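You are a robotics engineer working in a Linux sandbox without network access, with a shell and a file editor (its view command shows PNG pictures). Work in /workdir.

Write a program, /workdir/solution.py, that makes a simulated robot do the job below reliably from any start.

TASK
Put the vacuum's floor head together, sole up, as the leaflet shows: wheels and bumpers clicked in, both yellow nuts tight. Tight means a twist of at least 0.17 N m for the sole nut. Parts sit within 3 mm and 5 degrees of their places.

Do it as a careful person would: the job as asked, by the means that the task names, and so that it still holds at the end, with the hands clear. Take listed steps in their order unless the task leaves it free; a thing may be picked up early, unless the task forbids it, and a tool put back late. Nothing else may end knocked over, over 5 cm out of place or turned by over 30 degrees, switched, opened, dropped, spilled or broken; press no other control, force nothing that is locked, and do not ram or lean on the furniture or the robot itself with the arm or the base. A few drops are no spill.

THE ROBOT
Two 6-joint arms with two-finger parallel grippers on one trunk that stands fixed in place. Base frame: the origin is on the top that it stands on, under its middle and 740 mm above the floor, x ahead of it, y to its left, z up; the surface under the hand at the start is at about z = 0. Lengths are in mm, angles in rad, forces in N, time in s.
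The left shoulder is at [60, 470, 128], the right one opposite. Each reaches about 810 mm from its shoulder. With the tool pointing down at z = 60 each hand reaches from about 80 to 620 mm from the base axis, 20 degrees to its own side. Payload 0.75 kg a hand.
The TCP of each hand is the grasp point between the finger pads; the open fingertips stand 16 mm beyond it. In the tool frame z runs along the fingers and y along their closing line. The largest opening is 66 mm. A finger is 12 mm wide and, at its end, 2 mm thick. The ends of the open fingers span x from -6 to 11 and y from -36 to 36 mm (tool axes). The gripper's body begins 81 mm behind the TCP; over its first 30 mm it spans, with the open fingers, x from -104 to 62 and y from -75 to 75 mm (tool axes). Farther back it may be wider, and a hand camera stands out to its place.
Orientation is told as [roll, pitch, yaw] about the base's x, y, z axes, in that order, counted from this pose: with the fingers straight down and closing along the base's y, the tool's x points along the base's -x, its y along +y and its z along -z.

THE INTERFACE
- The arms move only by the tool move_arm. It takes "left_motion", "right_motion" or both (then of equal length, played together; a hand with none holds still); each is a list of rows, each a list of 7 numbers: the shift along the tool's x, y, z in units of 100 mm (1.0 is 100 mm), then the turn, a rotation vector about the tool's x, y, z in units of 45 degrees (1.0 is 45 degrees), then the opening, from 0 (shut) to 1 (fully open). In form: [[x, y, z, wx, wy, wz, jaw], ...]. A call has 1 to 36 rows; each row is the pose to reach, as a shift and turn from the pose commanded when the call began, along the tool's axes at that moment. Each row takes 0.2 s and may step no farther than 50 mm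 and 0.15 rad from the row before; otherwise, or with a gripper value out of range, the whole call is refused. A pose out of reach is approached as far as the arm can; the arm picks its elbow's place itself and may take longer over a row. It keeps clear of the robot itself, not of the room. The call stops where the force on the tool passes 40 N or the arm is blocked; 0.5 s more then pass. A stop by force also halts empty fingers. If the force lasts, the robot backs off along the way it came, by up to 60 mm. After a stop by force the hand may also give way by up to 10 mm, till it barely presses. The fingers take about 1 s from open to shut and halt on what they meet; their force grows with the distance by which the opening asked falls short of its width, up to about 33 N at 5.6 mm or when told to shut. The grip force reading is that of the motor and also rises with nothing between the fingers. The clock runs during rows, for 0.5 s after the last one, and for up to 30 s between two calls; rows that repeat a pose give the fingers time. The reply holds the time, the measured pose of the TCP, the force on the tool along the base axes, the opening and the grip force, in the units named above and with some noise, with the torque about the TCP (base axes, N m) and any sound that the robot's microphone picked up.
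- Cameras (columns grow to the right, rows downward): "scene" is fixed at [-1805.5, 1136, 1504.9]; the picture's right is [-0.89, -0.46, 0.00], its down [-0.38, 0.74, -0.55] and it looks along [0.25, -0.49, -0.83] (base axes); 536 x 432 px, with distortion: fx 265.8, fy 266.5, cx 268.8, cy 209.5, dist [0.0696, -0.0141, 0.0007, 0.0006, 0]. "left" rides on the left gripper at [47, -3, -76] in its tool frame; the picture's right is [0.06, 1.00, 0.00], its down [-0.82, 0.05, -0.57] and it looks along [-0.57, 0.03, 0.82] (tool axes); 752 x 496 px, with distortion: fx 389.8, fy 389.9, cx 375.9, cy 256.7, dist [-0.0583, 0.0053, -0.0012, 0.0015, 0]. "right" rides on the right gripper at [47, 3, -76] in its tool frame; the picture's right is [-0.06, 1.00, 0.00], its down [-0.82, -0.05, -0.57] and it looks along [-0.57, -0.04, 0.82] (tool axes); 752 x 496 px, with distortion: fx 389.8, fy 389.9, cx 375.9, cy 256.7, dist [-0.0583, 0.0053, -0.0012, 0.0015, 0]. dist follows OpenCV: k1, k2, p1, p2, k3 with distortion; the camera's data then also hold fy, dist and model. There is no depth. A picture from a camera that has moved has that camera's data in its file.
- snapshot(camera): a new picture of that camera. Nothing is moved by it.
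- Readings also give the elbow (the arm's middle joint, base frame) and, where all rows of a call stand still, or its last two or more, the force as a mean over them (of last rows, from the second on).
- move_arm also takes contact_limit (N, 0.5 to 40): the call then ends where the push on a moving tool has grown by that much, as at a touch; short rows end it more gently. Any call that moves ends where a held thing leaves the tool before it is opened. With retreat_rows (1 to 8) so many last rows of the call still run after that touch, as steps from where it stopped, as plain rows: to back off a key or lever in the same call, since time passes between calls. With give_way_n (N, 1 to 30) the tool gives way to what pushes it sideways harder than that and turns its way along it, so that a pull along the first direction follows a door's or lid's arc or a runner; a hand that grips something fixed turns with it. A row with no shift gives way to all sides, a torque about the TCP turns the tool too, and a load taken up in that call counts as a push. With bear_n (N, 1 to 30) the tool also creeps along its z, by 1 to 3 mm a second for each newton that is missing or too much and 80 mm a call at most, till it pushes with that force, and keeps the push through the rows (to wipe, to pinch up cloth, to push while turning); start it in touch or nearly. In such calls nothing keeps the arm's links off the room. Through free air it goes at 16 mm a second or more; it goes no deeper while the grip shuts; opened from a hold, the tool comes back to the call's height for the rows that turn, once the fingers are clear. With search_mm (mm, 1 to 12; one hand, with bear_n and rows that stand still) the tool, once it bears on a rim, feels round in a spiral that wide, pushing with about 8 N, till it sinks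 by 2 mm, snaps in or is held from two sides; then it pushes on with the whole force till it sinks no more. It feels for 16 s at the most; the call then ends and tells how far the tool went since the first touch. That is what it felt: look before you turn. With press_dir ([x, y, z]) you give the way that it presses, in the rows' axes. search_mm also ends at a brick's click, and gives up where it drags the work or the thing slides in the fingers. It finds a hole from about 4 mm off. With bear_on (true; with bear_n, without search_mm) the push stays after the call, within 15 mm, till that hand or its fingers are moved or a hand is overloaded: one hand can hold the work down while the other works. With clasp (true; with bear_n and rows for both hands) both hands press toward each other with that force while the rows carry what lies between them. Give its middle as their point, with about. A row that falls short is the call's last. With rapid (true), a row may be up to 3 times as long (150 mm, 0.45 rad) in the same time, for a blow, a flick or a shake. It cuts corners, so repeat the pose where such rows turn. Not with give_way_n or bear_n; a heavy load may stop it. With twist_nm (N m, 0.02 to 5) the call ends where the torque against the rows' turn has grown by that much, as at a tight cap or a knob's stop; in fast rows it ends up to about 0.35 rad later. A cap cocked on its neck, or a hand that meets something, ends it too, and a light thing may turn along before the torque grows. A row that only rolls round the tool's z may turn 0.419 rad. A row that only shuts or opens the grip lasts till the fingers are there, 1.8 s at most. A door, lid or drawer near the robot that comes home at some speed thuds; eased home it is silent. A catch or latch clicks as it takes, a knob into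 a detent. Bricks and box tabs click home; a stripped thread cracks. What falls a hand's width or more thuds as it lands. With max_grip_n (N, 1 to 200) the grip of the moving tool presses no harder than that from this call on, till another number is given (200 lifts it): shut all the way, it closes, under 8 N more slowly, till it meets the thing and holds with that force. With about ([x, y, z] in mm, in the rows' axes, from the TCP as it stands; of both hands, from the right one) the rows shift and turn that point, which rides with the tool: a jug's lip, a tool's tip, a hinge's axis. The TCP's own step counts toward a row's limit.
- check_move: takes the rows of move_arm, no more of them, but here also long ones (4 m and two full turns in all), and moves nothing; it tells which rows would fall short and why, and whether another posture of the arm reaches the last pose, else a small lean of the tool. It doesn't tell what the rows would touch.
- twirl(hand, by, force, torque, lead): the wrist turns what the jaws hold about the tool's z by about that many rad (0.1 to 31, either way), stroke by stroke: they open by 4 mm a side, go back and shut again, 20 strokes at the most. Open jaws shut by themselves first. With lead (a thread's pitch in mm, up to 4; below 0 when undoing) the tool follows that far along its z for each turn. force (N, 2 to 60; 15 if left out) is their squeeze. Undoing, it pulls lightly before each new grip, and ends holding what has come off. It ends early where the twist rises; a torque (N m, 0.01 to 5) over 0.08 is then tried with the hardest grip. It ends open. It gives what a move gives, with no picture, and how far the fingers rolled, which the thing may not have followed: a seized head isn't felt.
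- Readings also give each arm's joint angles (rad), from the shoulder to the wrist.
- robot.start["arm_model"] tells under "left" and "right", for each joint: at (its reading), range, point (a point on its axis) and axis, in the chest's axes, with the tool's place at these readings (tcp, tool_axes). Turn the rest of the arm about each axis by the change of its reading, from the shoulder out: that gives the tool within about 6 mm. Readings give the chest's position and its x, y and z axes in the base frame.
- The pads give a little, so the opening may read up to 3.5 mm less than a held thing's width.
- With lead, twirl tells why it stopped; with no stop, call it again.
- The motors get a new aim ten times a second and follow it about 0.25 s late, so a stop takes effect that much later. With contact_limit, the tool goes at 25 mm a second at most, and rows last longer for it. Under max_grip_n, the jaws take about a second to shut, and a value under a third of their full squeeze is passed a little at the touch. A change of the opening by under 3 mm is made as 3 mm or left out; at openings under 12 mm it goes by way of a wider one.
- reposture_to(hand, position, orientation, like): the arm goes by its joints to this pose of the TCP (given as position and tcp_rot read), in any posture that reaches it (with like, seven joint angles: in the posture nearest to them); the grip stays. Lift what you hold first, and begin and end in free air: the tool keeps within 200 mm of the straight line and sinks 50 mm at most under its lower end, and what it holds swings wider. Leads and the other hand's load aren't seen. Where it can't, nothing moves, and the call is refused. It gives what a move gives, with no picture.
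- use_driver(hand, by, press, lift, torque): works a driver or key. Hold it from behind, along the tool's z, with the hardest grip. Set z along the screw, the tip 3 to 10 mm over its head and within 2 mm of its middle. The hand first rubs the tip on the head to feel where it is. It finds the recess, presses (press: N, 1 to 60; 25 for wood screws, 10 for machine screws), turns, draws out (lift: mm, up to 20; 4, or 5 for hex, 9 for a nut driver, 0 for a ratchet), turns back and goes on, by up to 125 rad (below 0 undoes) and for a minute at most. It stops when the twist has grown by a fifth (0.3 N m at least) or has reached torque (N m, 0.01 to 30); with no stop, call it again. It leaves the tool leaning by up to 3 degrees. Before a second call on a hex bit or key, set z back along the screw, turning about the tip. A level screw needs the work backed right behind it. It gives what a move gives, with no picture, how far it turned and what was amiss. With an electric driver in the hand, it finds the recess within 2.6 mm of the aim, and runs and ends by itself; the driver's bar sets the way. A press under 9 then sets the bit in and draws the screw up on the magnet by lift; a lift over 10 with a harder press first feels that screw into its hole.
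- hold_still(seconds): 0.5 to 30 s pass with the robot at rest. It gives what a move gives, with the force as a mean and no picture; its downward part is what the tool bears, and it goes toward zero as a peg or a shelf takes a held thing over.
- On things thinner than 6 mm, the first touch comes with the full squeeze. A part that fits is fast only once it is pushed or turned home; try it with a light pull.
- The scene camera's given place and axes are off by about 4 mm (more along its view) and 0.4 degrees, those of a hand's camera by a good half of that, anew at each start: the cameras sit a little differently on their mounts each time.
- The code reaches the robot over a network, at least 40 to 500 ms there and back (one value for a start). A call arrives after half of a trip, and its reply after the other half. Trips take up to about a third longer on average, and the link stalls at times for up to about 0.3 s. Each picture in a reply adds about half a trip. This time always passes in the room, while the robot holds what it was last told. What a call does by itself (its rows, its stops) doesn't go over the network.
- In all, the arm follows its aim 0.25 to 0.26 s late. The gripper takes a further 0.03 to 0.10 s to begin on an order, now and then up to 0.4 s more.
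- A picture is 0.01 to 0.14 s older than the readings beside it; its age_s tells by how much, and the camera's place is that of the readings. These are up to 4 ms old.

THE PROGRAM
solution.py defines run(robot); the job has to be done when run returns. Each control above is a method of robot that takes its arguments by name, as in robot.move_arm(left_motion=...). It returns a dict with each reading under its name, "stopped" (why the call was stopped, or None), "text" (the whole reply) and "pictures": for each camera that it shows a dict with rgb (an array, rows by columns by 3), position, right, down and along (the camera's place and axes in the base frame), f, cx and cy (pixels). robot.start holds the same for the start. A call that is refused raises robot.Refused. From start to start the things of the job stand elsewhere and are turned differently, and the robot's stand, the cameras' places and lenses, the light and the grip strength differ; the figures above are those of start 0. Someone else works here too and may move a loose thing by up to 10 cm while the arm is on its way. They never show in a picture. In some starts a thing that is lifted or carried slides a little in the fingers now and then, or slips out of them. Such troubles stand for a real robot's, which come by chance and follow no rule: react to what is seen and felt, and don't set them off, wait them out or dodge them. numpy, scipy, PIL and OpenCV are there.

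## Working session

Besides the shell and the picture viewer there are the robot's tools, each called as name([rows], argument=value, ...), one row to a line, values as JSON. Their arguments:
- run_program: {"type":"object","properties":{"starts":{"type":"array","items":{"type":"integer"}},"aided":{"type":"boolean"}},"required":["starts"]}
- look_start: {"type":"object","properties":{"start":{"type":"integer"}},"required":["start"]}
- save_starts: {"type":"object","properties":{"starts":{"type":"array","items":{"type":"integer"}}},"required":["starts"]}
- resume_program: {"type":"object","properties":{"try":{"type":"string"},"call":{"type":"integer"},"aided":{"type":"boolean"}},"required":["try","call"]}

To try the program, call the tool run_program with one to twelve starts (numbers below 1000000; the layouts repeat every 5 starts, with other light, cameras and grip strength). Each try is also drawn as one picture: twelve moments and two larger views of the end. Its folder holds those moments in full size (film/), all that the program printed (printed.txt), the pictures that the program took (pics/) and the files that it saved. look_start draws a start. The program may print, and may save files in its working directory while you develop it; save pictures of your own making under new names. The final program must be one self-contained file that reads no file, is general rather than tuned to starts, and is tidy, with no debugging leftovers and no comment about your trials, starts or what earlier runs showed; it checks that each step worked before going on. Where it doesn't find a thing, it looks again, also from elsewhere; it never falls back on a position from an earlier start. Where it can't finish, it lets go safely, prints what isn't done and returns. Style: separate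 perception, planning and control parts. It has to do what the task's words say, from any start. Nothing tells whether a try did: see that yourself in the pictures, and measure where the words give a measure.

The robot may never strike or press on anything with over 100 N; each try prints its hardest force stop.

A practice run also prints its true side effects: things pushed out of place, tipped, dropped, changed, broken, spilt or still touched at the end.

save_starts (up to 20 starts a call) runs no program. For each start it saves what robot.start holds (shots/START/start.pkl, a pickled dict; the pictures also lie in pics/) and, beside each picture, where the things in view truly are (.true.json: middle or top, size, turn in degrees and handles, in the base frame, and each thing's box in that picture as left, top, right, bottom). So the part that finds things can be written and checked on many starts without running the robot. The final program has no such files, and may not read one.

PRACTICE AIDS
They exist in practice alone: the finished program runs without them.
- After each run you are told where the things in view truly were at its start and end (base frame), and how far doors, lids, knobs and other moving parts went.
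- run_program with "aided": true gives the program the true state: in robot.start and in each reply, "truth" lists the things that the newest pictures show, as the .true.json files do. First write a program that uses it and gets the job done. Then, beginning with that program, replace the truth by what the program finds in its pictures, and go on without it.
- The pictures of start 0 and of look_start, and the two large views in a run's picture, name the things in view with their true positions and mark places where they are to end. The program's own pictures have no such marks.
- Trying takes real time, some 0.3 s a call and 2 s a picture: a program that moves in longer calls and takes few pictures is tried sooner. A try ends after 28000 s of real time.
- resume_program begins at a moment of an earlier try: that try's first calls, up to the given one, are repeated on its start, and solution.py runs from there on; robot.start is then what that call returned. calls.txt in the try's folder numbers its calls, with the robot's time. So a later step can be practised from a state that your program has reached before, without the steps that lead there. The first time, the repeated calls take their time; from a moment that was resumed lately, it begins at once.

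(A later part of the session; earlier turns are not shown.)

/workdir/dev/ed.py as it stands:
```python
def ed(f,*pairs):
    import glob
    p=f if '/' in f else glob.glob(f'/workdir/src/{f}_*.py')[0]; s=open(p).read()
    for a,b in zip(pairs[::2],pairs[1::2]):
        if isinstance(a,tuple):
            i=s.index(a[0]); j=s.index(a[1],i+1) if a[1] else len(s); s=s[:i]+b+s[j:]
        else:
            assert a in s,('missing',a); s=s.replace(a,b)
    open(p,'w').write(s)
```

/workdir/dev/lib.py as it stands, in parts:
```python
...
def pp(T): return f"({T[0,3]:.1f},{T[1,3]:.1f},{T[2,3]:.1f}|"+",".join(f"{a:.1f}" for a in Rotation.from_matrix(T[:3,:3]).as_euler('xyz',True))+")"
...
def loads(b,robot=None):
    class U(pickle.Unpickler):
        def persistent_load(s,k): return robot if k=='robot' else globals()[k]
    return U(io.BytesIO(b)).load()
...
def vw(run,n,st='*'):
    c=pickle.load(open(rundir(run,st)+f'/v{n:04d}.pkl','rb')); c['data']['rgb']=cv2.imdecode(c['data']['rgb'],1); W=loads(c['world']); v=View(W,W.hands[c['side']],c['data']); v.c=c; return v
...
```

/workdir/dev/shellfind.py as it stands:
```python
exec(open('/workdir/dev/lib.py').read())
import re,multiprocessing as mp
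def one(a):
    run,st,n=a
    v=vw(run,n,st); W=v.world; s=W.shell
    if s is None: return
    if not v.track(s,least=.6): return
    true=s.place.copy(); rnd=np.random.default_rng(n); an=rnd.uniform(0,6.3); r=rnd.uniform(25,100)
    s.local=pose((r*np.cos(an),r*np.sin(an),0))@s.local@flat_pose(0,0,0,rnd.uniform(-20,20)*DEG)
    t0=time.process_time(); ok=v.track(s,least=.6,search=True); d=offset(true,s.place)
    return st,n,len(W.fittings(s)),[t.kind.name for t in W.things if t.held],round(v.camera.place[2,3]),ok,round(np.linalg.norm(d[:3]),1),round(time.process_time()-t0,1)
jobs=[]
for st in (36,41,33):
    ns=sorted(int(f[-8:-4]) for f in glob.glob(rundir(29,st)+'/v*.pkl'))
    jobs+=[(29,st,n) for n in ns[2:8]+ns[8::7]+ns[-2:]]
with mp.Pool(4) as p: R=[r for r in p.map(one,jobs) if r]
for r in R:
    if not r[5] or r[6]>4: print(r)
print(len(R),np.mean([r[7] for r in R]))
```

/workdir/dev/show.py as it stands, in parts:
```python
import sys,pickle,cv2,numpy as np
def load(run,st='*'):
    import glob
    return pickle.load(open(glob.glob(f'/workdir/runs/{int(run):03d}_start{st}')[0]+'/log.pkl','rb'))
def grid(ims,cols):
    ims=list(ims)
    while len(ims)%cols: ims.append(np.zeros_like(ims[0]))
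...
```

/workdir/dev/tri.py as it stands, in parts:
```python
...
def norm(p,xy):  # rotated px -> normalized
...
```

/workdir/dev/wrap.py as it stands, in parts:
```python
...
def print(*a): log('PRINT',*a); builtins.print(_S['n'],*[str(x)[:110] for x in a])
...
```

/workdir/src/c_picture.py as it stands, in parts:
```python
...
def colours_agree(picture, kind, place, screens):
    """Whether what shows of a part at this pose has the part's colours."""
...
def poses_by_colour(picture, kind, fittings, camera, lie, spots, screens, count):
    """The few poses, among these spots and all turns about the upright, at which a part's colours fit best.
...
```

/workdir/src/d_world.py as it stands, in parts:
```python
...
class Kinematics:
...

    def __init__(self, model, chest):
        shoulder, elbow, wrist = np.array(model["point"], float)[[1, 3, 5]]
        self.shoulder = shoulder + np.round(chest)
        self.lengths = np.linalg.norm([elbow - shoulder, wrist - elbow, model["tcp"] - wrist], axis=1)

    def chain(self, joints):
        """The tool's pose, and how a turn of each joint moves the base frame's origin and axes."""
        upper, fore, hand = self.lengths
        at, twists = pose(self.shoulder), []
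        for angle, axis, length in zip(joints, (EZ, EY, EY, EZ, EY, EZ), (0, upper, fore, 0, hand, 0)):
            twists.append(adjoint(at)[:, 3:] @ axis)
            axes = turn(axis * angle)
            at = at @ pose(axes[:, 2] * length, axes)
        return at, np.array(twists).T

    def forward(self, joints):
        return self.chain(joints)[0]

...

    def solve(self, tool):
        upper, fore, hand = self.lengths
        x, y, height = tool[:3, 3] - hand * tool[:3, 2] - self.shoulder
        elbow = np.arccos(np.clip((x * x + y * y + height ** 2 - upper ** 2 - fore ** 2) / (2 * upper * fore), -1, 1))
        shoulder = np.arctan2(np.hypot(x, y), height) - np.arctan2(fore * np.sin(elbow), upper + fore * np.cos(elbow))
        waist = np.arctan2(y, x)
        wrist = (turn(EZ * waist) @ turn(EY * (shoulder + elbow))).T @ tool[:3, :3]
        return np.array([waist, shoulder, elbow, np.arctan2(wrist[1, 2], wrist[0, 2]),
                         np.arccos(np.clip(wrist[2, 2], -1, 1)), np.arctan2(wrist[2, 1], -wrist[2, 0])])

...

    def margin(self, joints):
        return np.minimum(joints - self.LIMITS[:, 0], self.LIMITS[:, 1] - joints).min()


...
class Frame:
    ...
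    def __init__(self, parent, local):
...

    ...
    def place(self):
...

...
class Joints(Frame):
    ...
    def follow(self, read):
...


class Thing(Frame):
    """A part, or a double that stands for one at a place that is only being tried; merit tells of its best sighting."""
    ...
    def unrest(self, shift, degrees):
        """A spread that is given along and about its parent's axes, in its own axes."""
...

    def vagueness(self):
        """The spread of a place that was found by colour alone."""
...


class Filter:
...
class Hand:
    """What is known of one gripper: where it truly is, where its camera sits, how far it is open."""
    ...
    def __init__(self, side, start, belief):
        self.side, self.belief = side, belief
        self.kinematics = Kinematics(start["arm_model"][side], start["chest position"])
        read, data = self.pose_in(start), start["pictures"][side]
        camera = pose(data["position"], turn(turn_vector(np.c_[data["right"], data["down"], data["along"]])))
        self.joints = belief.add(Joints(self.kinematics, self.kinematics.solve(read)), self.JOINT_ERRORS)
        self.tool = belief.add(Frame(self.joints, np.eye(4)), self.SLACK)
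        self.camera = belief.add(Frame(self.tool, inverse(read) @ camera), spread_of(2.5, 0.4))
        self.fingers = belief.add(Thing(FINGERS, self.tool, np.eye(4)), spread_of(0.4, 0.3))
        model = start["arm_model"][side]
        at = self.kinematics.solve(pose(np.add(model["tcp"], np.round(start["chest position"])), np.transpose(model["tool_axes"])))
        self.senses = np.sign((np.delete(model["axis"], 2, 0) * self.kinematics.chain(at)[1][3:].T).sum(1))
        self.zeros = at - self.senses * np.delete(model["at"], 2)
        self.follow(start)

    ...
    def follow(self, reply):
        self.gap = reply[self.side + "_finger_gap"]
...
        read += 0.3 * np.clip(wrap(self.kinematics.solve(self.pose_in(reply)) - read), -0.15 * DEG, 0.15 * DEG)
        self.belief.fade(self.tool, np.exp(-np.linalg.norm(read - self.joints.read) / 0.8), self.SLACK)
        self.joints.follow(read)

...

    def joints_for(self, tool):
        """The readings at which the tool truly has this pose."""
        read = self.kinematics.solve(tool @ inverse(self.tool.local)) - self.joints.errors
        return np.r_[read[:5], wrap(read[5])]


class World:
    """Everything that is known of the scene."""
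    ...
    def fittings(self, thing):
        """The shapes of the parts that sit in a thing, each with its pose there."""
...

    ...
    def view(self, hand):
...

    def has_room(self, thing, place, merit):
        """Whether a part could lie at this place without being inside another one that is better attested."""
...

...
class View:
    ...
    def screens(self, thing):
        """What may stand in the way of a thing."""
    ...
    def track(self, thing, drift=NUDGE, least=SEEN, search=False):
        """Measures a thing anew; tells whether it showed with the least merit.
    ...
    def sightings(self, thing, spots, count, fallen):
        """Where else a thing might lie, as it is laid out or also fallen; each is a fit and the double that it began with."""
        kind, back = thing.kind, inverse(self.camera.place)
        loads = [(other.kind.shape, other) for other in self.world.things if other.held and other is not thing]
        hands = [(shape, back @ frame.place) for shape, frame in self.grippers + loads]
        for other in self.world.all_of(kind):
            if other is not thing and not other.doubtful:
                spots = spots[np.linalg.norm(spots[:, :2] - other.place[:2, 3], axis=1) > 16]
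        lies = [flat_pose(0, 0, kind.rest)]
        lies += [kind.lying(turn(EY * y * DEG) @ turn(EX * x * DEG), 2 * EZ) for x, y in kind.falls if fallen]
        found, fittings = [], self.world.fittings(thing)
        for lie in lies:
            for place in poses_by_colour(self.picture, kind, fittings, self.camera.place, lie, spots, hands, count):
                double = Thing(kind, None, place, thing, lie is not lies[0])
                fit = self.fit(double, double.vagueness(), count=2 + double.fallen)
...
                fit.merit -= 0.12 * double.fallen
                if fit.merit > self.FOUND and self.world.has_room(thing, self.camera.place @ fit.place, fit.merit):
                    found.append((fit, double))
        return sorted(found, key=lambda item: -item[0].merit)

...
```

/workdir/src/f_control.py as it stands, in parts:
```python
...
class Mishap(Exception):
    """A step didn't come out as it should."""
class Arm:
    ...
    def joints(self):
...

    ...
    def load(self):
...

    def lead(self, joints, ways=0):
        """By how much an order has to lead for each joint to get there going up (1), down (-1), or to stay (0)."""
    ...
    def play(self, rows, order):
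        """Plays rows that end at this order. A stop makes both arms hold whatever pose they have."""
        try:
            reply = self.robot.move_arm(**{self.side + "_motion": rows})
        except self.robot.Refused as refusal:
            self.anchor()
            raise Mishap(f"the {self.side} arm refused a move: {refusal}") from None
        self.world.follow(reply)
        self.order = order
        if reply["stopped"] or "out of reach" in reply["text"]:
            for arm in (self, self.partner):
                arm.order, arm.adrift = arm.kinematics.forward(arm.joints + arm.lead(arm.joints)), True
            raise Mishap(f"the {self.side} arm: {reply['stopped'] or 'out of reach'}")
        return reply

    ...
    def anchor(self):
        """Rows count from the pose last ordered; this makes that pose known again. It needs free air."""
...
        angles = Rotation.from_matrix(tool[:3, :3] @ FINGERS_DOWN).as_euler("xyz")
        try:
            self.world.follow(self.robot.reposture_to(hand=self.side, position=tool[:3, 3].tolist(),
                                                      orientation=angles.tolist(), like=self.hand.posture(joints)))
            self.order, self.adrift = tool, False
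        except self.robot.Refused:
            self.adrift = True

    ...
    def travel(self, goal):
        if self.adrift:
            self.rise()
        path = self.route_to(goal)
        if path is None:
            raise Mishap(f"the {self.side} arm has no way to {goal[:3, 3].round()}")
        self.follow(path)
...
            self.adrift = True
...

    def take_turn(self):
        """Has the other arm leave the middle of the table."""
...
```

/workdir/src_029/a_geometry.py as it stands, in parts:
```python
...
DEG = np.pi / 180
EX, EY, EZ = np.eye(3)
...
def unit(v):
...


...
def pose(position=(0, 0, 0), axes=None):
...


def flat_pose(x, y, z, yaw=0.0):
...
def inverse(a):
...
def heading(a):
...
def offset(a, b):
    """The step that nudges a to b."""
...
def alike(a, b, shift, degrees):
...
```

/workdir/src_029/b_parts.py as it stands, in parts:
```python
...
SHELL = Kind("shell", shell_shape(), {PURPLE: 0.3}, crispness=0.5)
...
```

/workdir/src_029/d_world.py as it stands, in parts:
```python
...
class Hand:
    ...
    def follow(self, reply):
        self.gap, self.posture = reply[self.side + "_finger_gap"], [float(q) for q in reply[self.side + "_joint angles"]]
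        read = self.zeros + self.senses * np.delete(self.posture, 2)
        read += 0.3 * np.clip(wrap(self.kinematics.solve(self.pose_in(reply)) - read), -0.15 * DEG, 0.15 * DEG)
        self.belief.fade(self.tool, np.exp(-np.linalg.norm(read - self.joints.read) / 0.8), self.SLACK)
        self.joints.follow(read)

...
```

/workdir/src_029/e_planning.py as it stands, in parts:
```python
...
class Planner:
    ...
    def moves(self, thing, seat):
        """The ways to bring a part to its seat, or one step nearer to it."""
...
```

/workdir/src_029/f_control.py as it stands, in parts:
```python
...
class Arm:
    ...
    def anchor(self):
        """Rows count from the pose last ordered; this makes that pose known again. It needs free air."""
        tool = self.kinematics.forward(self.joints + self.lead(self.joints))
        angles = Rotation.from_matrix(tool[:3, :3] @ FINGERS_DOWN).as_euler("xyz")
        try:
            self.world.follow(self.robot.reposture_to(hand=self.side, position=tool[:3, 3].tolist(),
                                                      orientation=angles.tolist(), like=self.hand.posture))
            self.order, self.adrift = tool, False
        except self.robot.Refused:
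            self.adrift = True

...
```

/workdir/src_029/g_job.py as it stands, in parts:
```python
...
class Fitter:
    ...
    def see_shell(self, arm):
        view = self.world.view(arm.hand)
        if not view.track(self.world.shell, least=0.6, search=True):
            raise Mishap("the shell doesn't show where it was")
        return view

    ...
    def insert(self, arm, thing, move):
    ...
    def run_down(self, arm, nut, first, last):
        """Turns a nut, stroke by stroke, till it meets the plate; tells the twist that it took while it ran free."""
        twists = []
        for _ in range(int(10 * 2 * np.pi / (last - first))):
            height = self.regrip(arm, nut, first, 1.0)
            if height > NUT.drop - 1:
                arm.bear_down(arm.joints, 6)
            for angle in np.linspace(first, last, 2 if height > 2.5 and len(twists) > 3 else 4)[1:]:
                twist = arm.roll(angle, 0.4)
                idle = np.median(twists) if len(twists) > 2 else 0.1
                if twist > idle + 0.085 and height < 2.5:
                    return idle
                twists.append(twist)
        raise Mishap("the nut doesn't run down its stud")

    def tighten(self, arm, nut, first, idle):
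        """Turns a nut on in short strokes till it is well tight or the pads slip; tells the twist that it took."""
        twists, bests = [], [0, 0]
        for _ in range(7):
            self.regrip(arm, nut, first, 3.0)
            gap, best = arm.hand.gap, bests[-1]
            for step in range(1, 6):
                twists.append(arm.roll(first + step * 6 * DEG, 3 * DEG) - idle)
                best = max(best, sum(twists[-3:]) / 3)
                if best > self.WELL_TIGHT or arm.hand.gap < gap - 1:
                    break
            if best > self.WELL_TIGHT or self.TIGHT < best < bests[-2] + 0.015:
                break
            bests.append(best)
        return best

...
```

View /workdir/v/a.png

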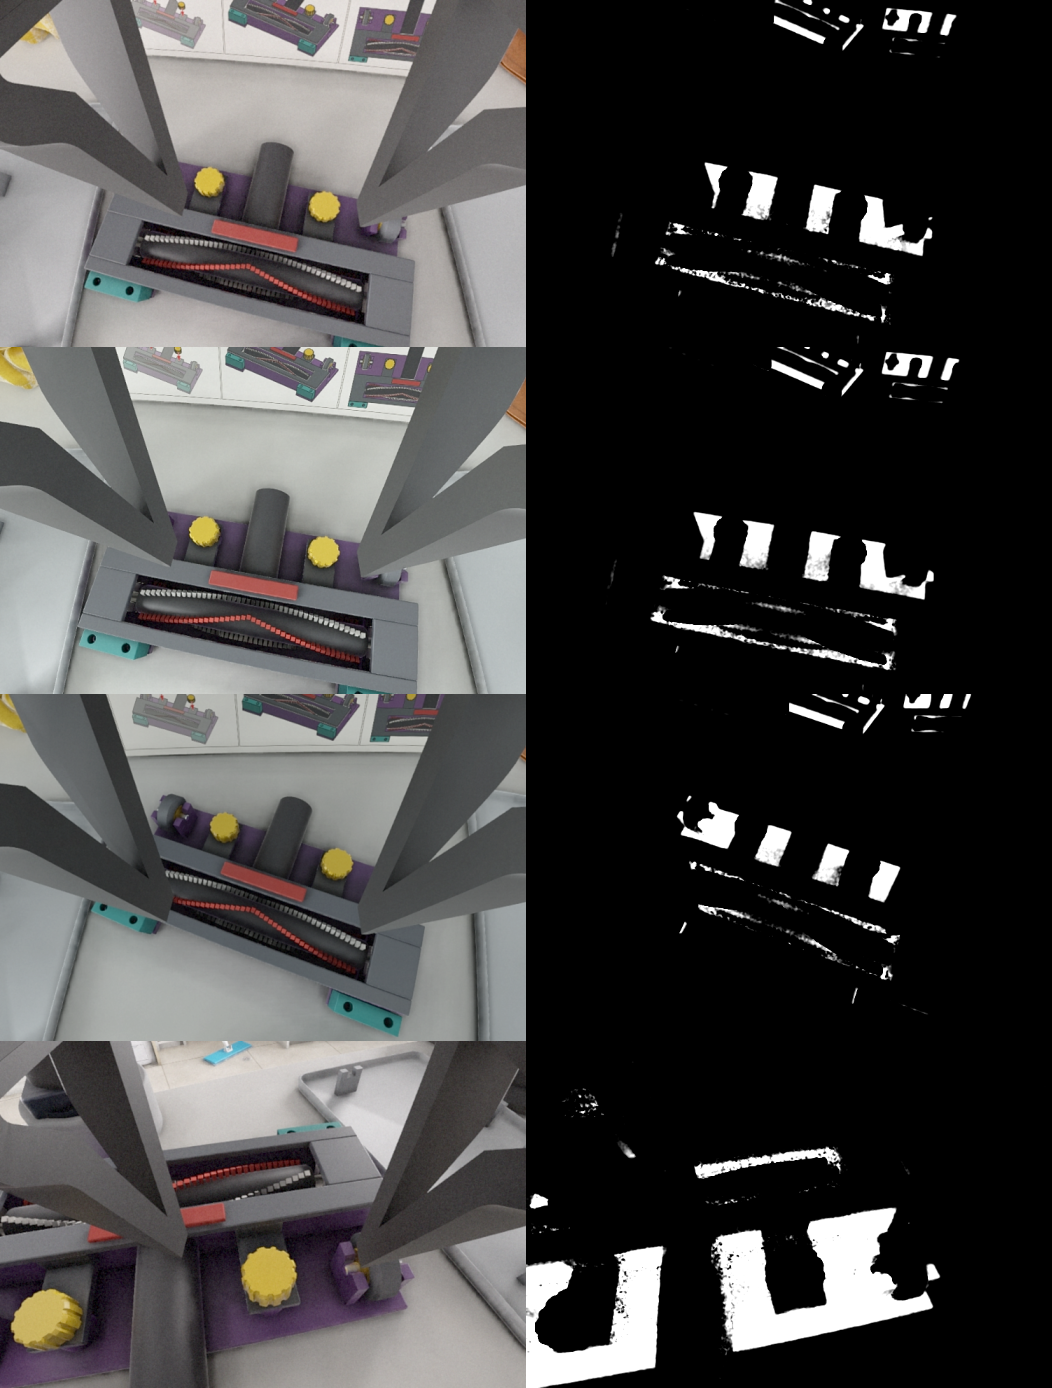

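```bash
cd /workdir && cat > /tmp/e.py <<'E'
exec(open('dev/ed.py').read())
ed('d','''                fit.merit -= 0.12 * double.fallen
''','''                if fittings and fit.merit > 0.1:
                    nearer = self.camera.place @ fit.place
                    double.local = flat_pose(*nearer[:2, 3], kind.rest, heading(nearer))
                    fit = self.fit(double, double.vagueness(), count=1)
                fit.merit -= 0.12 * double.fallen
''',
'''    def margin(self, joints):''','''    def bent(self, joints):
        """These joints, with the elbow well away from where the arm is stretched out and might fold the other way."""
        upper, fore, _ = self.lengths
        return joints + max(0, 30 * DEG - joints[2]) * np.array([0, -fore, upper + fore, 0, -upper, 0]) / (upper + fore)

    def margin(self, joints):''',
'''        self.gap, self.posture = reply[self.side + "_finger_gap"], [float(q) for q in reply[self.side + "_joint angles"]]
        read = self.zeros + self.senses * np.delete(self.posture, 2)
''','''        self.gap = reply[self.side + "_finger_gap"]
        read = self.zeros + self.senses * np.delete(reply[self.side + "_joint angles"], 2)
''',
'''    def joints_for(self, tool):''','''    def posture(self, joints):
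        """Joint readings as the robot counts them."""
        return np.insert(self.senses * (joints - self.zeros), 2, 0).tolist()

    def joints_for(self, tool):''')
ed('f','''        tool = self.kinematics.forward(self.joints + self.lead(self.joints))
        angles''','''        joints = self.kinematics.bent(self.joints + self.lead(self.joints))
        tool = self.kinematics.forward(joints)
        angles''','like=self.hand.posture))','like=self.hand.posture(joints)))',
'''        except self.robot.Refused as refusal:
''','''        except self.robot.Refused as refusal:
            self.anchor()
''',
'''        self.follow(path)

    def take_turn''','''        self.follow(path)
        if not alike(self.tool, goal, 30, 10):
            self.adrift = True
            raise Mishap(f"the {self.side} arm didn't get to {goal[:3, 3].round()}")

    def take_turn''')
E
python3 /tmp/e.py; ls shots | head -30; cat > /tmp/a.py <<'E'
exec(open('/workdir/dev/lib.py').read())
for d in sorted(glob.glob('runs/02[5-9]_start*')):
    try: M=pickle.load(open(d+'/moves.pkl','rb'))
    except Exception as e: continue
    f=sorted(glob.glob(d+'/ck*.pkl'))[0]; j=loads(open(f,'rb').read())
    print(d[5:],[round(next(m for m in M if m['side']==s)['before'][2]/DEG) for s in ('left','right')],j.world.hands['right'].zeros/DEG,j.world.hands['right'].senses)
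E
python3 /tmp/a.py | tail -23
```

```text
0
1
2
3
4
5
6
7
8
9
025_start8 [78, 30] [  0.01  11.2  -11.2   -0.04  -0.03   0.05] [1. 1. 1. 1. 1. 1.]
026_start21 [71, 88] [ -0.01  11.21 -11.2    0.    -0.06   0.04] [1. 1. 1. 1. 1. 1.]
026_start22 [62, 30] [ -0.    11.2  -11.17  -0.04  -0.04   0.03] [1. 1. 1. 1. 1. 1.]
026_start23 [73, 13] [  0.01  11.21 -11.21  -0.04  -0.04   0.03] [1. 1. 1. 1. 1. 1.]
026_start24 [81, 21] [  0.    11.2  -11.21  -0.05  -0.03   0.03] [1. 1. 1. 1. 1. 1.]
026_start25 [72, 27] [  0.    11.17 -11.14  -0.03  -0.06   0.04] [1. 1. 1. 1. 1. 1.]
026_start26 [70, 27] [  0.01  11.19 -11.17  -0.05  -0.04   0.04] [1. 1. 1. 1. 1. 1.]
026_start27 [76, 31] [  0.    11.21 -11.2   -0.04  -0.03   0.04] [1. 1. 1. 1. 1. 1.]
026_start28 [77, 3] [ -0.    11.09 -10.95  -0.04  -0.16   0.02] [1. 1. 1. 1. 1. 1.]
026_start29 [73, 24] [  0.01  11.17 -11.13  -0.04  -0.08   0.04] [1. 1. 1. 1. 1. 1.]
026_start30 [69, 9] [  0.01  11.23 -11.23  -0.05  -0.03   0.04] [1. 1. 1. 1. 1. 1.]
026_start31 [75, 12] [  0.01  11.2  -11.19  -0.05  -0.03   0.03] [1. 1. 1. 1. 1. 1.]
026_start32 [83, 15] [  0.01  11.17 -11.12  -0.05  -0.06   0.04] [1. 1. 1. 1. 1. 1.]
027_start23 [73, 13] [  0.01  11.21 -11.21  -0.04  -0.04   0.03] [1. 1. 1. 1. 1. 1.]
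027_start24 [81, 21] [  0.    11.2  -11.21  -0.05  -0.03   0.03] [1. 1. 1. 1. 1. 1.]
027_start25 [72, 27] [  0.    11.17 -11.14  -0.03  -0.06   0.04] [1. 1. 1. 1. 1. 1.]
027_start26 [70, 27] [  0.01  11.19 -11.17  -0.05  -0.04   0.04] [1. 1. 1. 1. 1. 1.]
027_start27 [76, 31] [  0.    11.21 -11.2   -0.04  -0.03   0.04] [1. 1. 1. 1. 1. 1.]
027_start28 [77, 6] [ -0.    11.09 -10.95  -0.04  -0.16   0.02] [1. 1. 1. 1. 1. 1.]
027_start29 [73, 24] [  0.01  11.17 -11.13  -0.04  -0.08   0.04] [1. 1. 1. 1. 1. 1.]
027_start30 [69, 9] [  0.01  11.23 -11.23  -0.05  -0.03   0.04] [1. 1. 1. 1. 1. 1.]
027_start31 [75, 13] [  0.01  11.2  -11.19  -0.05  -0.03   0.03] [1. 1. 1. 1. 1. 1.]
027_start32 [83, 15] [  0.01  11.17 -11.12  -0.05  -0.06   0.04] [1. 1. 1. 1. 1. 1.]Traceback (most recent call last):
  File "/tmp/a.py", line 6, in <module>
    print(d[5:],[round(next(m for m in M if m['side']==s)['before'][2]/DEG) for s in ('left','right')],j.world.hands['right'].zeros/DEG,j.world.hands['right'].senses)
                       ~~~~^^^^^^^^^^^^^^^^^^^^^^^^^^^^^^
StopIteration
```

save_starts(starts=[34])

```text
shots/34: start.pkl, pics/000_scene.true.json, pics/000_right.true.json, pics/000_left.true.json
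```

```bash
cd /workdir && cat > /tmp/e.py <<'E'
exec(open('dev/ed.py').read())
ed('d',('    def __init__(self, model, chest):','    def chain('),'''    def __init__(self, model, chest):
        shoulder, elbow, wrist = np.array(model["point"], float)[[1, 3, 5]]
        upper, fore = elbow - shoulder, wrist - elbow
        self.shoulder = shoulder + np.round(chest)
        self.lengths = np.linalg.norm([upper, fore, model["tcp"] - wrist], axis=1)
        bend = np.arctan2(np.cross(upper, fore) @ unit(np.cross(EZ, upper + fore)), upper @ fore)
        joints = self.solve(pose(model["tcp"] + np.round(chest), np.transpose(model["tool_axes"])), bend)
        self.senses = np.sign((np.delete(model["axis"], 2, 0) * self.chain(joints)[1][3:].T).sum(1))
        self.zeros = joints - self.senses * np.delete(model["at"], 2)

    def from_robot(self, angles):
        return self.zeros + self.senses * np.delete(angles, 2)

    def to_robot(self, joints):
        return np.insert(self.senses * (joints - self.zeros), 2, 0).tolist()

''',
'''    def solve(self, tool):
''','''    def solve(self, tool, elbow=None):
''',
'''        elbow = np.arccos(np.clip((x * x + y * y + height ** 2 - upper ** 2 - fore ** 2) / (2 * upper * fore), -1, 1))
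''','''        if elbow is None:
            span = x * x + y * y + height ** 2
            elbow = np.arccos(np.clip((span - upper ** 2 - fore ** 2) / (2 * upper * fore), -1, 1))
''',
('        model = start["arm_model"][side]\n','        self.follow(start)'),'',
'''self.zeros + self.senses * np.delete(reply[self.side + "_joint angles"], 2)''','''self.kinematics.from_robot(reply[self.side + "_joint angles"])''',
('    def posture(self, joints):','    def joints_for'),'')
ed('f','self.hand.posture(joints)','self.kinematics.to_robot(joints)')
E
python3 /tmp/e.py; cat > /tmp/a.py <<'E'
exec(open('/workdir/dev/lib.py').read())
for d in sorted(glob.glob('shots/*/start.pkl')):
    s=pickle.load(open(d,'rb'))
    for side in ('left','right'):
        h=Hand(side,s,Filter()); k=h.kinematics
        if side=='right' or '34' in d: print(d,k.zeros/DEG,k.lengths,h.joints.read/DEG,offset(k.forward(h.joints.read),k.forward(k.bent(h.joints.read))))
E
python3 /tmp/a.py; time python3 dev/shellfind.py
```

```text
shots/0/start.pkl [  0.01  11.22 -11.22  -0.05  -0.02   0.04] [305.87 299.99 199.72] [ 63.44  48.37  25.32   0.06 107.14  63.31] [ 2.3  -4.58  2.94 -0.    0.    0.  ]
shots/1/start.pkl [  0.01  11.21 -11.21  -0.04  -0.03   0.04] [305.89 299.97 199.72] [ 63.02  45.02  31.44   0.05 104.49  62.82] [0. 0. 0. 0. 0. 0.]
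shots/2/start.pkl [  0.01  11.22 -11.24  -0.04  -0.01   0.05] [305.86 299.99 199.72] [ 63.09  45.54  30.48   0.06 104.78  62.93] [0. 0. 0. 0. 0. 0.]
shots/3/start.pkl [  0.01  11.22 -11.23  -0.04  -0.02   0.04] [305.9  299.93 199.72] [ 62.71  51.2   11.3    0.06 118.34  62.73] [  6.74 -13.05   9.88  -0.     0.     0.  ]
shots/34/start.pkl [ -0.02  11.22 -11.23   0.04  -0.02  -0.05] [305.92 299.97 199.81] [-49.     9.74  66.68   0.04 104.21 -48.94] [0. 0. 0. 0. 0. 0.]
shots/34/start.pkl [  0.01  11.22 -11.23  -0.05  -0.02   0.03] [305.88 299.99 199.79] [ 64.4   64.29  -0.41   0.05 119.11  64.31] [  7.86 -16.29   9.95  -0.     0.     0.  ]
shots/4/start.pkl [  0.    11.22 -11.23  -0.04  -0.01   0.04] [305.92 299.95 199.82] [ 63.2   46.79  28.28   0.06 105.78  63.06] [ 0.9  -1.77  1.14 -0.    0.    0.  ]
shots/5/start.pkl [  0.01  11.21 -11.2   -0.04  -0.04   0.03] [305.89 299.97 199.73] [ 55.7   50.6   21.45   0.08 108.84  55.61] [ 4.95 -7.22  4.96 -0.    0.    0.  ]
shots/6/start.pkl [  0.01  11.22 -11.21  -0.04  -0.03   0.04] [305.85 300.05 199.73] [ 63.03  44.8   31.71  -0.03 104.36  62.97] [0. 0. 0. 0. 0. 0.]
shots/7/start.pkl [  0.01  11.22 -11.22  -0.04  -0.03   0.03] [305.9  300.01 199.72] [ 54.8   47.31  22.46   0.06 111.09  54.74] [ 4.42 -6.24  4.83 -0.    0.    0.  ]
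shots/8/start.pkl [  0.01  11.21 -11.21  -0.04  -0.02   0.05] [305.84 300.02 199.72] [ 63.09  45.78  30.03   0.05 105.04  63.07] [0. 0. 0. 0. 0. 0.]
shots/9/start.pkl [ -0.    11.22 -11.23  -0.05  -0.01   0.03] [305.84 300.03 199.72] [ 63.73  51.35  20.03  -0.03 109.49  63.63] [ 4.41 -8.9   5.62  0.   -0.   -0.  ]
(36, 16, 0, [], 277, np.False_, np.float64(57.3), 2.0)
(36, 19, 0, [], 236, np.False_, np.float64(94.4), 0.1)
(36, 22, 0, [], 236, np.False_, np.float64(39.9), 2.3)
(36, 84, 0, ['bearing block'], 118, np.False_, np.float64(92.5), 5.0)
(36, 402, 7, ['sole plate'], 142, np.False_, np.float64(90.2), 7.3)
(36, 496, 9, [], 122, np.False_, np.float64(49.3), 7.5)
(36, 593, 9, [], 120, np.False_, np.float64(90.1), 9.1)
(36, 857, 10, [], 267, np.False_, np.float64(82.5), 5.0)
(36, 862, 10, [], 263, np.False_, np.float64(73.1), 4.6)
(41, 16, 0, [], 282, np.False_, np.float64(57.3), 2.6)
(41, 19, 0, [], 242, np.False_, np.float64(94.4), 0.1)
(41, 22, 0, [], 242, np.False_, np.float64(39.9), 2.5)
(41, 148, 2, ['brush roll'], 136, np.False_, np.float64(66.2), 7.3)
(41, 248, 4, [], 147, np.False_, np.float64(79.7), 4.0)
(41, 281, 5, [], 155, np.False_, np.float64(93.0), 5.3)
(41, 314, 5, ['bumper'], 128, np.False_, np.float64(78.4), 5.9)
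(41, 495, 7, ['sole plate'], 148, np.False_, np.float64(88.3), 6.9)
(41, 773, 9, [], 128, np.False_, np.float64(90.7), 4.3)
(33, 16, 0, [], 278, np.False_, np.float64(57.3), 2.3)
(33, 19, 0, [], 238, np.False_, np.float64(94.4), 0.2)
(33, 22, 0, [], 235, np.False_, np.float64(39.9), 2.3)
(33, 119, 1, ['bearing block'], 115, np.False_, np.float64(79.9), 8.0)
(33, 307, 5, ['bumper'], 137, np.False_, np.float64(75.5), 7.7)
(33, 380, 5, ['bumper'], 117, np.False_, np.float64(27.0), 7.7)
85 6.043529411764705
real	5m1.274s
user	9m52.314s
sys	0m1.866s
```

```bash
cd /workdir && cat dev/tw.py; grep -n "PRINT" runs/029_start41/log.txt | tail -12; grep -n "PRINT" runs/029_start36/log.txt | tail -5
```

```text
import sys,re,glob
for r in sys.argv[1:]:
  for d in sorted(glob.glob(f'/workdir/runs/{r}*')):
    L=[];last=0
    for l in open(d+'/log.txt'):
        m=re.match(r'\[(\d+)\] twist (\S+) at (\S+) gap (\S+)(.*)',l)
        if m:
            y=re.findall(r'\], (\S+?)\)',m[5]); n=int(m[1])
            L.append(('| ' if n>last+1 else '')+f"{float(m[2])*100:.0f}"+(f"@{(float(y[0])-float(y[1]))%360:.0f}" if len(y)>1 else '')); last=n
        if 'took a twist' in l: print(d[-10:],' '.join(L[-26:]),l[-11:].strip()); L=[]
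314:[233] PRINT Trying again, as DROP wheel.
389:[292] PRINT SLIDE bumper
393:[295] PRINT Trying again, as the bumper has slid, or the shell has been moved.
632:[441] PRINT SLIDE bumper
696:[489] PRINT SLIDE sole plate
743:[521] PRINT SLIDE nut
750:[526] PRINT Trying again, as the nut has slid, or the shell has been moved.
1025:[713] PRINT The nut took a twist of 0.28 N m.
1049:[735] PRINT Trying again, as DROP nut.
1406:[979] PRINT The nut took a twist of 0.07 N m.
1536:[1068] PRINT The nut took a twist of 0.23 N m.
1570:[1088] PRINT The floor head is put together.
851:[610] PRINT The nut took a twist of 0.20 N m.
863:[618] PRINT SHIFT nut 35
869:[625] PRINT Trying again, as the nut has been moved.
1176:[844] PRINT The nut took a twist of 0.28 N m.
1209:[864] PRINT The floor head is put together.
```

```bash
cd /workdir && sed -i 's/L\[-26:\]/L[-int(__import__("os").environ.get("N",26)):]/' dev/tw.py; N=70 python3 dev/tw.py 029_start41 029_start36; python3 dev/tw.py 029_start33 029_start38 029_start40 029_start42; grep -h "took a twist" runs/02[5-7]*/log.txt | awk '{print $9}' | sort | uniq -c | tr '\n' ' '
```

```text
29_start41 | 7@280 | 5@327 4@12 3@58 | 8@103 6@147 9@192 | 6@328 | 7@101 | 4@237 | 8@13 | 7@147 | 8@282 | 3@57 | 3@192 | 7@326 | 3@102 | 9@146 11@191 4@236 | 1@281 9@326 8@11 | 8@56 6@100 9@145 | 23@186 | 24@187 22@192 29@197 24@202 29@207 | 27@211 28@216 27@216 19@216 19@216 | 33@217 34@222 37@227 0.28 N m.
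29_start41 | -1@299 | -0@343 2@29 -1@73 | 5@118 2@164 -1@209 | -2@345 | -1@119 | 5@253 | 0@28 | 11@162 | 4@297 | 1@72 | 1@207 | 10@341 | 8@26 4@70 2@116 | -1@160 11@205 | 4@210 3@216 7@222 4@229 4@235 | 11@239 11@245 4@252 2@258 6@264 | 8@269 5@275 7@281 6@287 3@293 | 8@299 7@305 7@311 4@317 3@323 | 9@329 4@335 3@341 4@348 4@354 | 8@0 9@5 7@11 8@17 3@23 | 5@29 3@35 5@41 5@47 2@53 0.07 N m.
29_start41 | -0@97 10@142 11@187 | 23@230 | 14@233 18@238 21@244 23@249 25@254 | 27@258 30@264 27@264 29@264 14@265 | 28@265 34@270 33@274 34@277 33@277 | 15@277 16@277 29@277 39@278 24@278 | 19@278 10@278 26@279 35@279 40@280 0.23 N m.
29_start36 | 3@278 | -1@323 7@8 9@53 | 5@97 2@142 3@187 | 1@320 | 5@95 | 5@232 | 4@7 | 1@141 | 3@276 | 5@53 | 10@186 | 2@321 | 6@96 | 5@140 5@185 6@230 | 5@275 5@320 4@5 | 5@50 7@95 5@140 | 22@180 | 19@184 21@189 22@194 26@199 25@205 | 25@205 18@206 14@206 12@206 18@206 | 27@209 24@209 18@210 17@210 8@210 0.20 N m.
29_start36 | 1@308 | 5@352 4@37 3@82 | 3@128 3@173 5@218 | 11@353 | 1@128 | 2@262 | 1@37 | 2@172 | 10@307 | 1@81 | 11@216 | 5@351 | 8@36 1@82 5@126 | 3@171 1@216 9@259 | 7@305 8@350 5@34 | 1@80 -0@125 -1@169 | 9@214 18@246 | 22@246 20@246 22@246 22@251 27@256 | 30@260 28@262 21@262 14@262 11@262 | 30@266 31@271 29@274 24@274 23@275 | 11@275 27@275 36@275 32@276 0.28 N m.
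29_start33 7@336 2@22 | -0@67 11@112 13@157 | 6@161 12@167 7@173 16@178 10@184 | 14@188 14@194 17@199 19@205 27@210 | 25@214 27@219 27@224 27@230 28@234 | 20@235 22@235 14@235 33@236 33@241 | 28@241 0.28 N m.
29_start33 | 5@239 | 11@13 | 9@147 | 10@281 | 10@55 | 11@189 | 8@233 9@278 14@323 | 11@7 5@52 8@97 | 12@142 14@186 10@231 | 4@276 12@320 5@5 | 8@50 1@95 4@140 | 9@184 35@227 | 33@230 36@235 42@240 0.29 N m.
29_start38 | 10@109 | 7@153 4@198 3@244 | 5@289 9@334 5@19 | 8@63 6@107 13@152 | 17@189 | 14@189 18@192 27@197 29@202 31@207 | 30@211 26@216 27@217 20@216 14@216 | 31@217 30@221 29@221 27@221 25@221 0.23 N m.
29_start38 | 15@192 | 17@197 20@203 23@208 21@214 24@219 | 26@223 30@228 31@233 26@235 18@235 | 21@235 30@235 33@239 30@244 28@244 | 26@245 20@245 18@245 31@245 29@246 | 23@246 23@246 17@246 29@246 27@247 0.24 N m.
29_start40 | 20@183 | 24@185 19@188 22@191 27@196 29@200 | 28@205 23@210 33@215 26@219 19@219 | 19@219 15@220 32@220 34@225 31@225 | 23@226 24@226 18@226 37@227 40@229 | 23@230 26@230 24@230 14@231 34@231 0.27 N m.
29_start40 7@53 6@98 | 13@144 8@189 10@232 | 6@278 5@323 7@7 | 12@52 7@97 4@141 | 14@186 19@217 | 30@220 24@220 20@221 23@221 18@221 | 30@225 31@229 29@229 22@229 24@229 | 30@230 37@234 45@238 0.30 N m.
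29_start42 17@210 | 30@214 30@219 25@225 29@230 32@236 | 27@237 25@237 21@238 19@238 39@240 | 28@242 32@243 19@244 23@245 14@245 | 39@248 35@253 28@255 35@256 32@256 | 11@257 24@256 35@256 32@257 30@258 0.26 N m.
29_start42 | 8@118 | 16@253 | 12@27 | 9@162 | 8@296 | 7@341 6@26 8@71 | 7@116 11@161 13@206 | 11@250 9@295 12@340 | 11@24 3@69 14@114 | 17@157 30@202 | 19@203 28@203 30@208 36@213 34@218 | 38@222 40@227 0.27 N m.
      1 0.21       1 0.22       5 0.23       6 0.24       7 0.25       3 0.26      12 0.27       9 0.28       2 0.29       1 0.30       1 0.31 
```

```bash
cd /workdir && cat > /tmp/a.py <<'E'
exec(open('/workdir/dev/lib.py').read())
for st,n in [(36,857),(36,862),(41,281),(36,496)]:
    v=vw(29,n,st); W=v.world; s=W.shell; v.track(s); true=s.place.copy()
    print(st,n,pp(true),v.fit(s,s.unrest(.3,.2)).merit)
    rnd=np.random.default_rng(n); an=rnd.uniform(0,6.3); r=rnd.uniform(25,100)
    s.local=pose((r*np.cos(an),r*np.sin(an),0))@s.local@flat_pose(0,0,0,rnd.uniform(-20,20)*DEG)
    back=inverse(v.camera.place); hands=[(sh,back@f.place) for sh,f in v.grippers]
    spots=World.BENCH[np.linalg.norm(World.BENCH[:,:2]-s.local[:2,3],axis=1)<120]
    for p in poses_by_colour(v.picture,SHELL,W.fittings(s),v.camera.place,pose(),spots,hands,5):
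        d=Thing(SHELL,None,p,s); f=v.fit(d,d.vagueness(),2); q=v.camera.place@f.place
        d.local=flat_pose(*q[:2,3],0,heading(q)); g=v.fit(d,d.vagueness(),1)
        print('  ',pp(p),round(f.merit,2),pp(q),round(g.merit,2),colours_agree(v.picture,SHELL,g.place,v.screens(d)),W.has_room(s,v.camera.place@g.place,g.merit))
E
python3 /tmp/a.py
```

```text
36 857 (118.4,36.8,-0.0|-0.1,-0.1,-99.6) 0.8201682413371009
   (120.0,32.0,0.0|0.0,0.0,-93.2) 0.26 (125.8,34.2,-0.0|0.0,-0.0,-98.4) 0.26 False True
   (156.0,80.0,0.0|0.0,0.0,-102.2) 0.13 (137.3,88.0,0.1|-0.0,0.0,-99.6) 0.11 False True
   (144.0,44.0,0.0|0.0,0.0,-114.2) 0.09 (133.6,41.5,-0.1|0.0,-0.0,-103.9) 0.19 False True
   (196.0,188.0,0.0|0.0,0.0,-123.2) 0.09 (197.0,187.2,-0.0|0.0,0.0,-123.1) 0.11 True True
   (176.0,208.0,0.0|0.0,0.0,-162.2) 0.04 (181.3,211.0,0.0|-0.0,0.0,-162.1) 0.05 False True
36 862 (118.3,37.0,-0.1|-0.1,-0.1,-99.6) 0.852246608521858
   (116.0,36.0,0.0|0.0,0.0,-99.2) 0.8 (120.2,37.2,-0.8|0.0,0.0,-100.1) 0.65 True True
   (112.0,-24.0,0.0|0.0,0.0,-90.2) 0.1 (113.3,-22.6,0.0|0.0,0.0,-89.2) 0.1 True True
   (144.0,44.0,0.0|0.0,0.0,-114.2) 0.15 (129.8,42.1,-0.0|-0.0,0.0,-105.7) 0.24 False True
   (212.0,-84.0,0.0|0.0,0.0,77.9) 0.1 (222.9,-94.7,-0.1|-0.0,-0.0,80.1) 0.15 False True
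   (136.0,-140.0,0.0|0.0,0.0,36.0) 0.02 (137.3,-139.9,-0.0|-0.0,-0.0,43.1) 0.04 False True
41 281 (133.9,35.7,-0.0|0.0,-0.1,-95.6) 1.1555144774030333
   (132.0,124.0,0.0|0.0,0.0,-60.2) 0.1 (130.7,130.1,0.0|0.0,-0.0,-61.1) 0.1 True True
   (136.0,44.0,0.0|0.0,0.0,21.0) 0.13 (126.2,43.2,0.0|0.0,0.0,17.4) 0.18 True True
   (124.0,16.0,0.0|0.0,0.0,15.0) 0.16 (114.2,9.4,0.0|-0.0,0.0,13.8) 0.17 True True
36 496 (132.1,34.7,-0.0|-0.0,-0.1,-96.6) 0.9473859620299283
   (104.0,24.0,0.0|0.0,0.0,161.9) 0.09 (102.1,21.7,-0.0|-0.0,-0.0,163.2) 0.13 True True
   (260.0,28.0,0.0|0.0,0.0,-165.2) 0.17 (268.8,27.8,0.0|0.0,-0.0,-164.8) 0.2 True True
   (144.0,-88.0,0.0|0.0,0.0,-66.2) 0.11 (148.4,-84.0,-0.2|0.0,0.0,-67.3) 0.14 True True
   (104.0,12.0,0.0|0.0,0.0,-63.2) 0.1 (94.3,14.5,-0.0|-0.0,-0.0,-58.3) 0.1 False True
   (252.0,-44.0,0.0|0.0,0.0,116.9) 0.08 (252.0,-45.0,-0.0|-0.0,0.0,116.5) 0.08 True True
```

```bash
cd /workdir && cat > /tmp/e.py <<'E'
exec(open('dev/ed.py').read())
ed('g','''        if not view.track(self.world.shell, least=0.6, search=True):''',
'''        if not (view.track(self.world.shell, least=0.75) or view.track(self.world.shell, least=0.6, search=True)):''',
'''idle = np.median(twists) if len(twists) > 2 else 0.1''','''idle = max(np.median(twists), 0.05) if len(twists) > 2 else 0.1''',
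'''        for _ in range(7):
            self.regrip''','''        for _ in range(9):
            self.regrip''',
'''or self.TIGHT < best < bests[-2] + 0.015:''','''or (self.TIGHT + self.WELL_TIGHT) / 2 < best < bests[-2] + 0.015:''')
E
python3 /tmp/e.py; cat build.py; awk 'length>120 {print FILENAME":"FNR": "length}' src/*.py
```

```text
import sys,glob,base64,argparse
p=argparse.ArgumentParser(); p.add_argument('--final',action='store_true'); p.add_argument('--resume'); p.add_argument('--stop'); p.add_argument('--main'); a=p.parse_args()
s=''.join(open(f).read() for f in sorted(glob.glob('/workdir/src/*.py')))
if not a.final:
    s+=open('/workdir/dev/wrap.py').read()
    s+=f"STOP={(a.stop[:-1],a.stop[-1]=='+') if a.stop else None!r}\n"
    s+=f"RESUME={(int(a.resume[-8:-4]),base64.b64encode(open(a.resume,'rb').read())) if a.resume else None!r}\n"
    if a.main: s+=open(a.main).read()
compile(s,'solution.py','exec'); open('/workdir/solution.py','w').write(s)
src/b_parts.py:27: 124
src/b_parts.py:77: 122
src/c_picture.py:214: 128
src/c_picture.py:234: 122
src/c_picture.py:236: 121
src/c_picture.py:240: 123
src/c_picture.py:246: 123
src/c_picture.py:269: 126
src/c_picture.py:292: 122
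src/d_world.py:380: 123
src/d_world.py:396: 126
src/d_world.py:420: 121
src/e_planning.py:7: 121
src/e_planning.py:32: 123
src/e_planning.py:79: 129
src/e_planning.py:133: 122
src/e_planning.py:143: 127
src/e_planning.py:147: 125
src/e_planning.py:187: 131
src/e_planning.py:239: 129
src/f_control.py:85: 122
src/g_job.py:10: 127
src/g_job.py:11: 126
src/g_job.py:69: 121
src/g_job.py:80: 136
src/g_job.py:103: 125
src/g_job.py:251: 124
src/g_job.py:257: 126
src/g_job.py:355: 123
```

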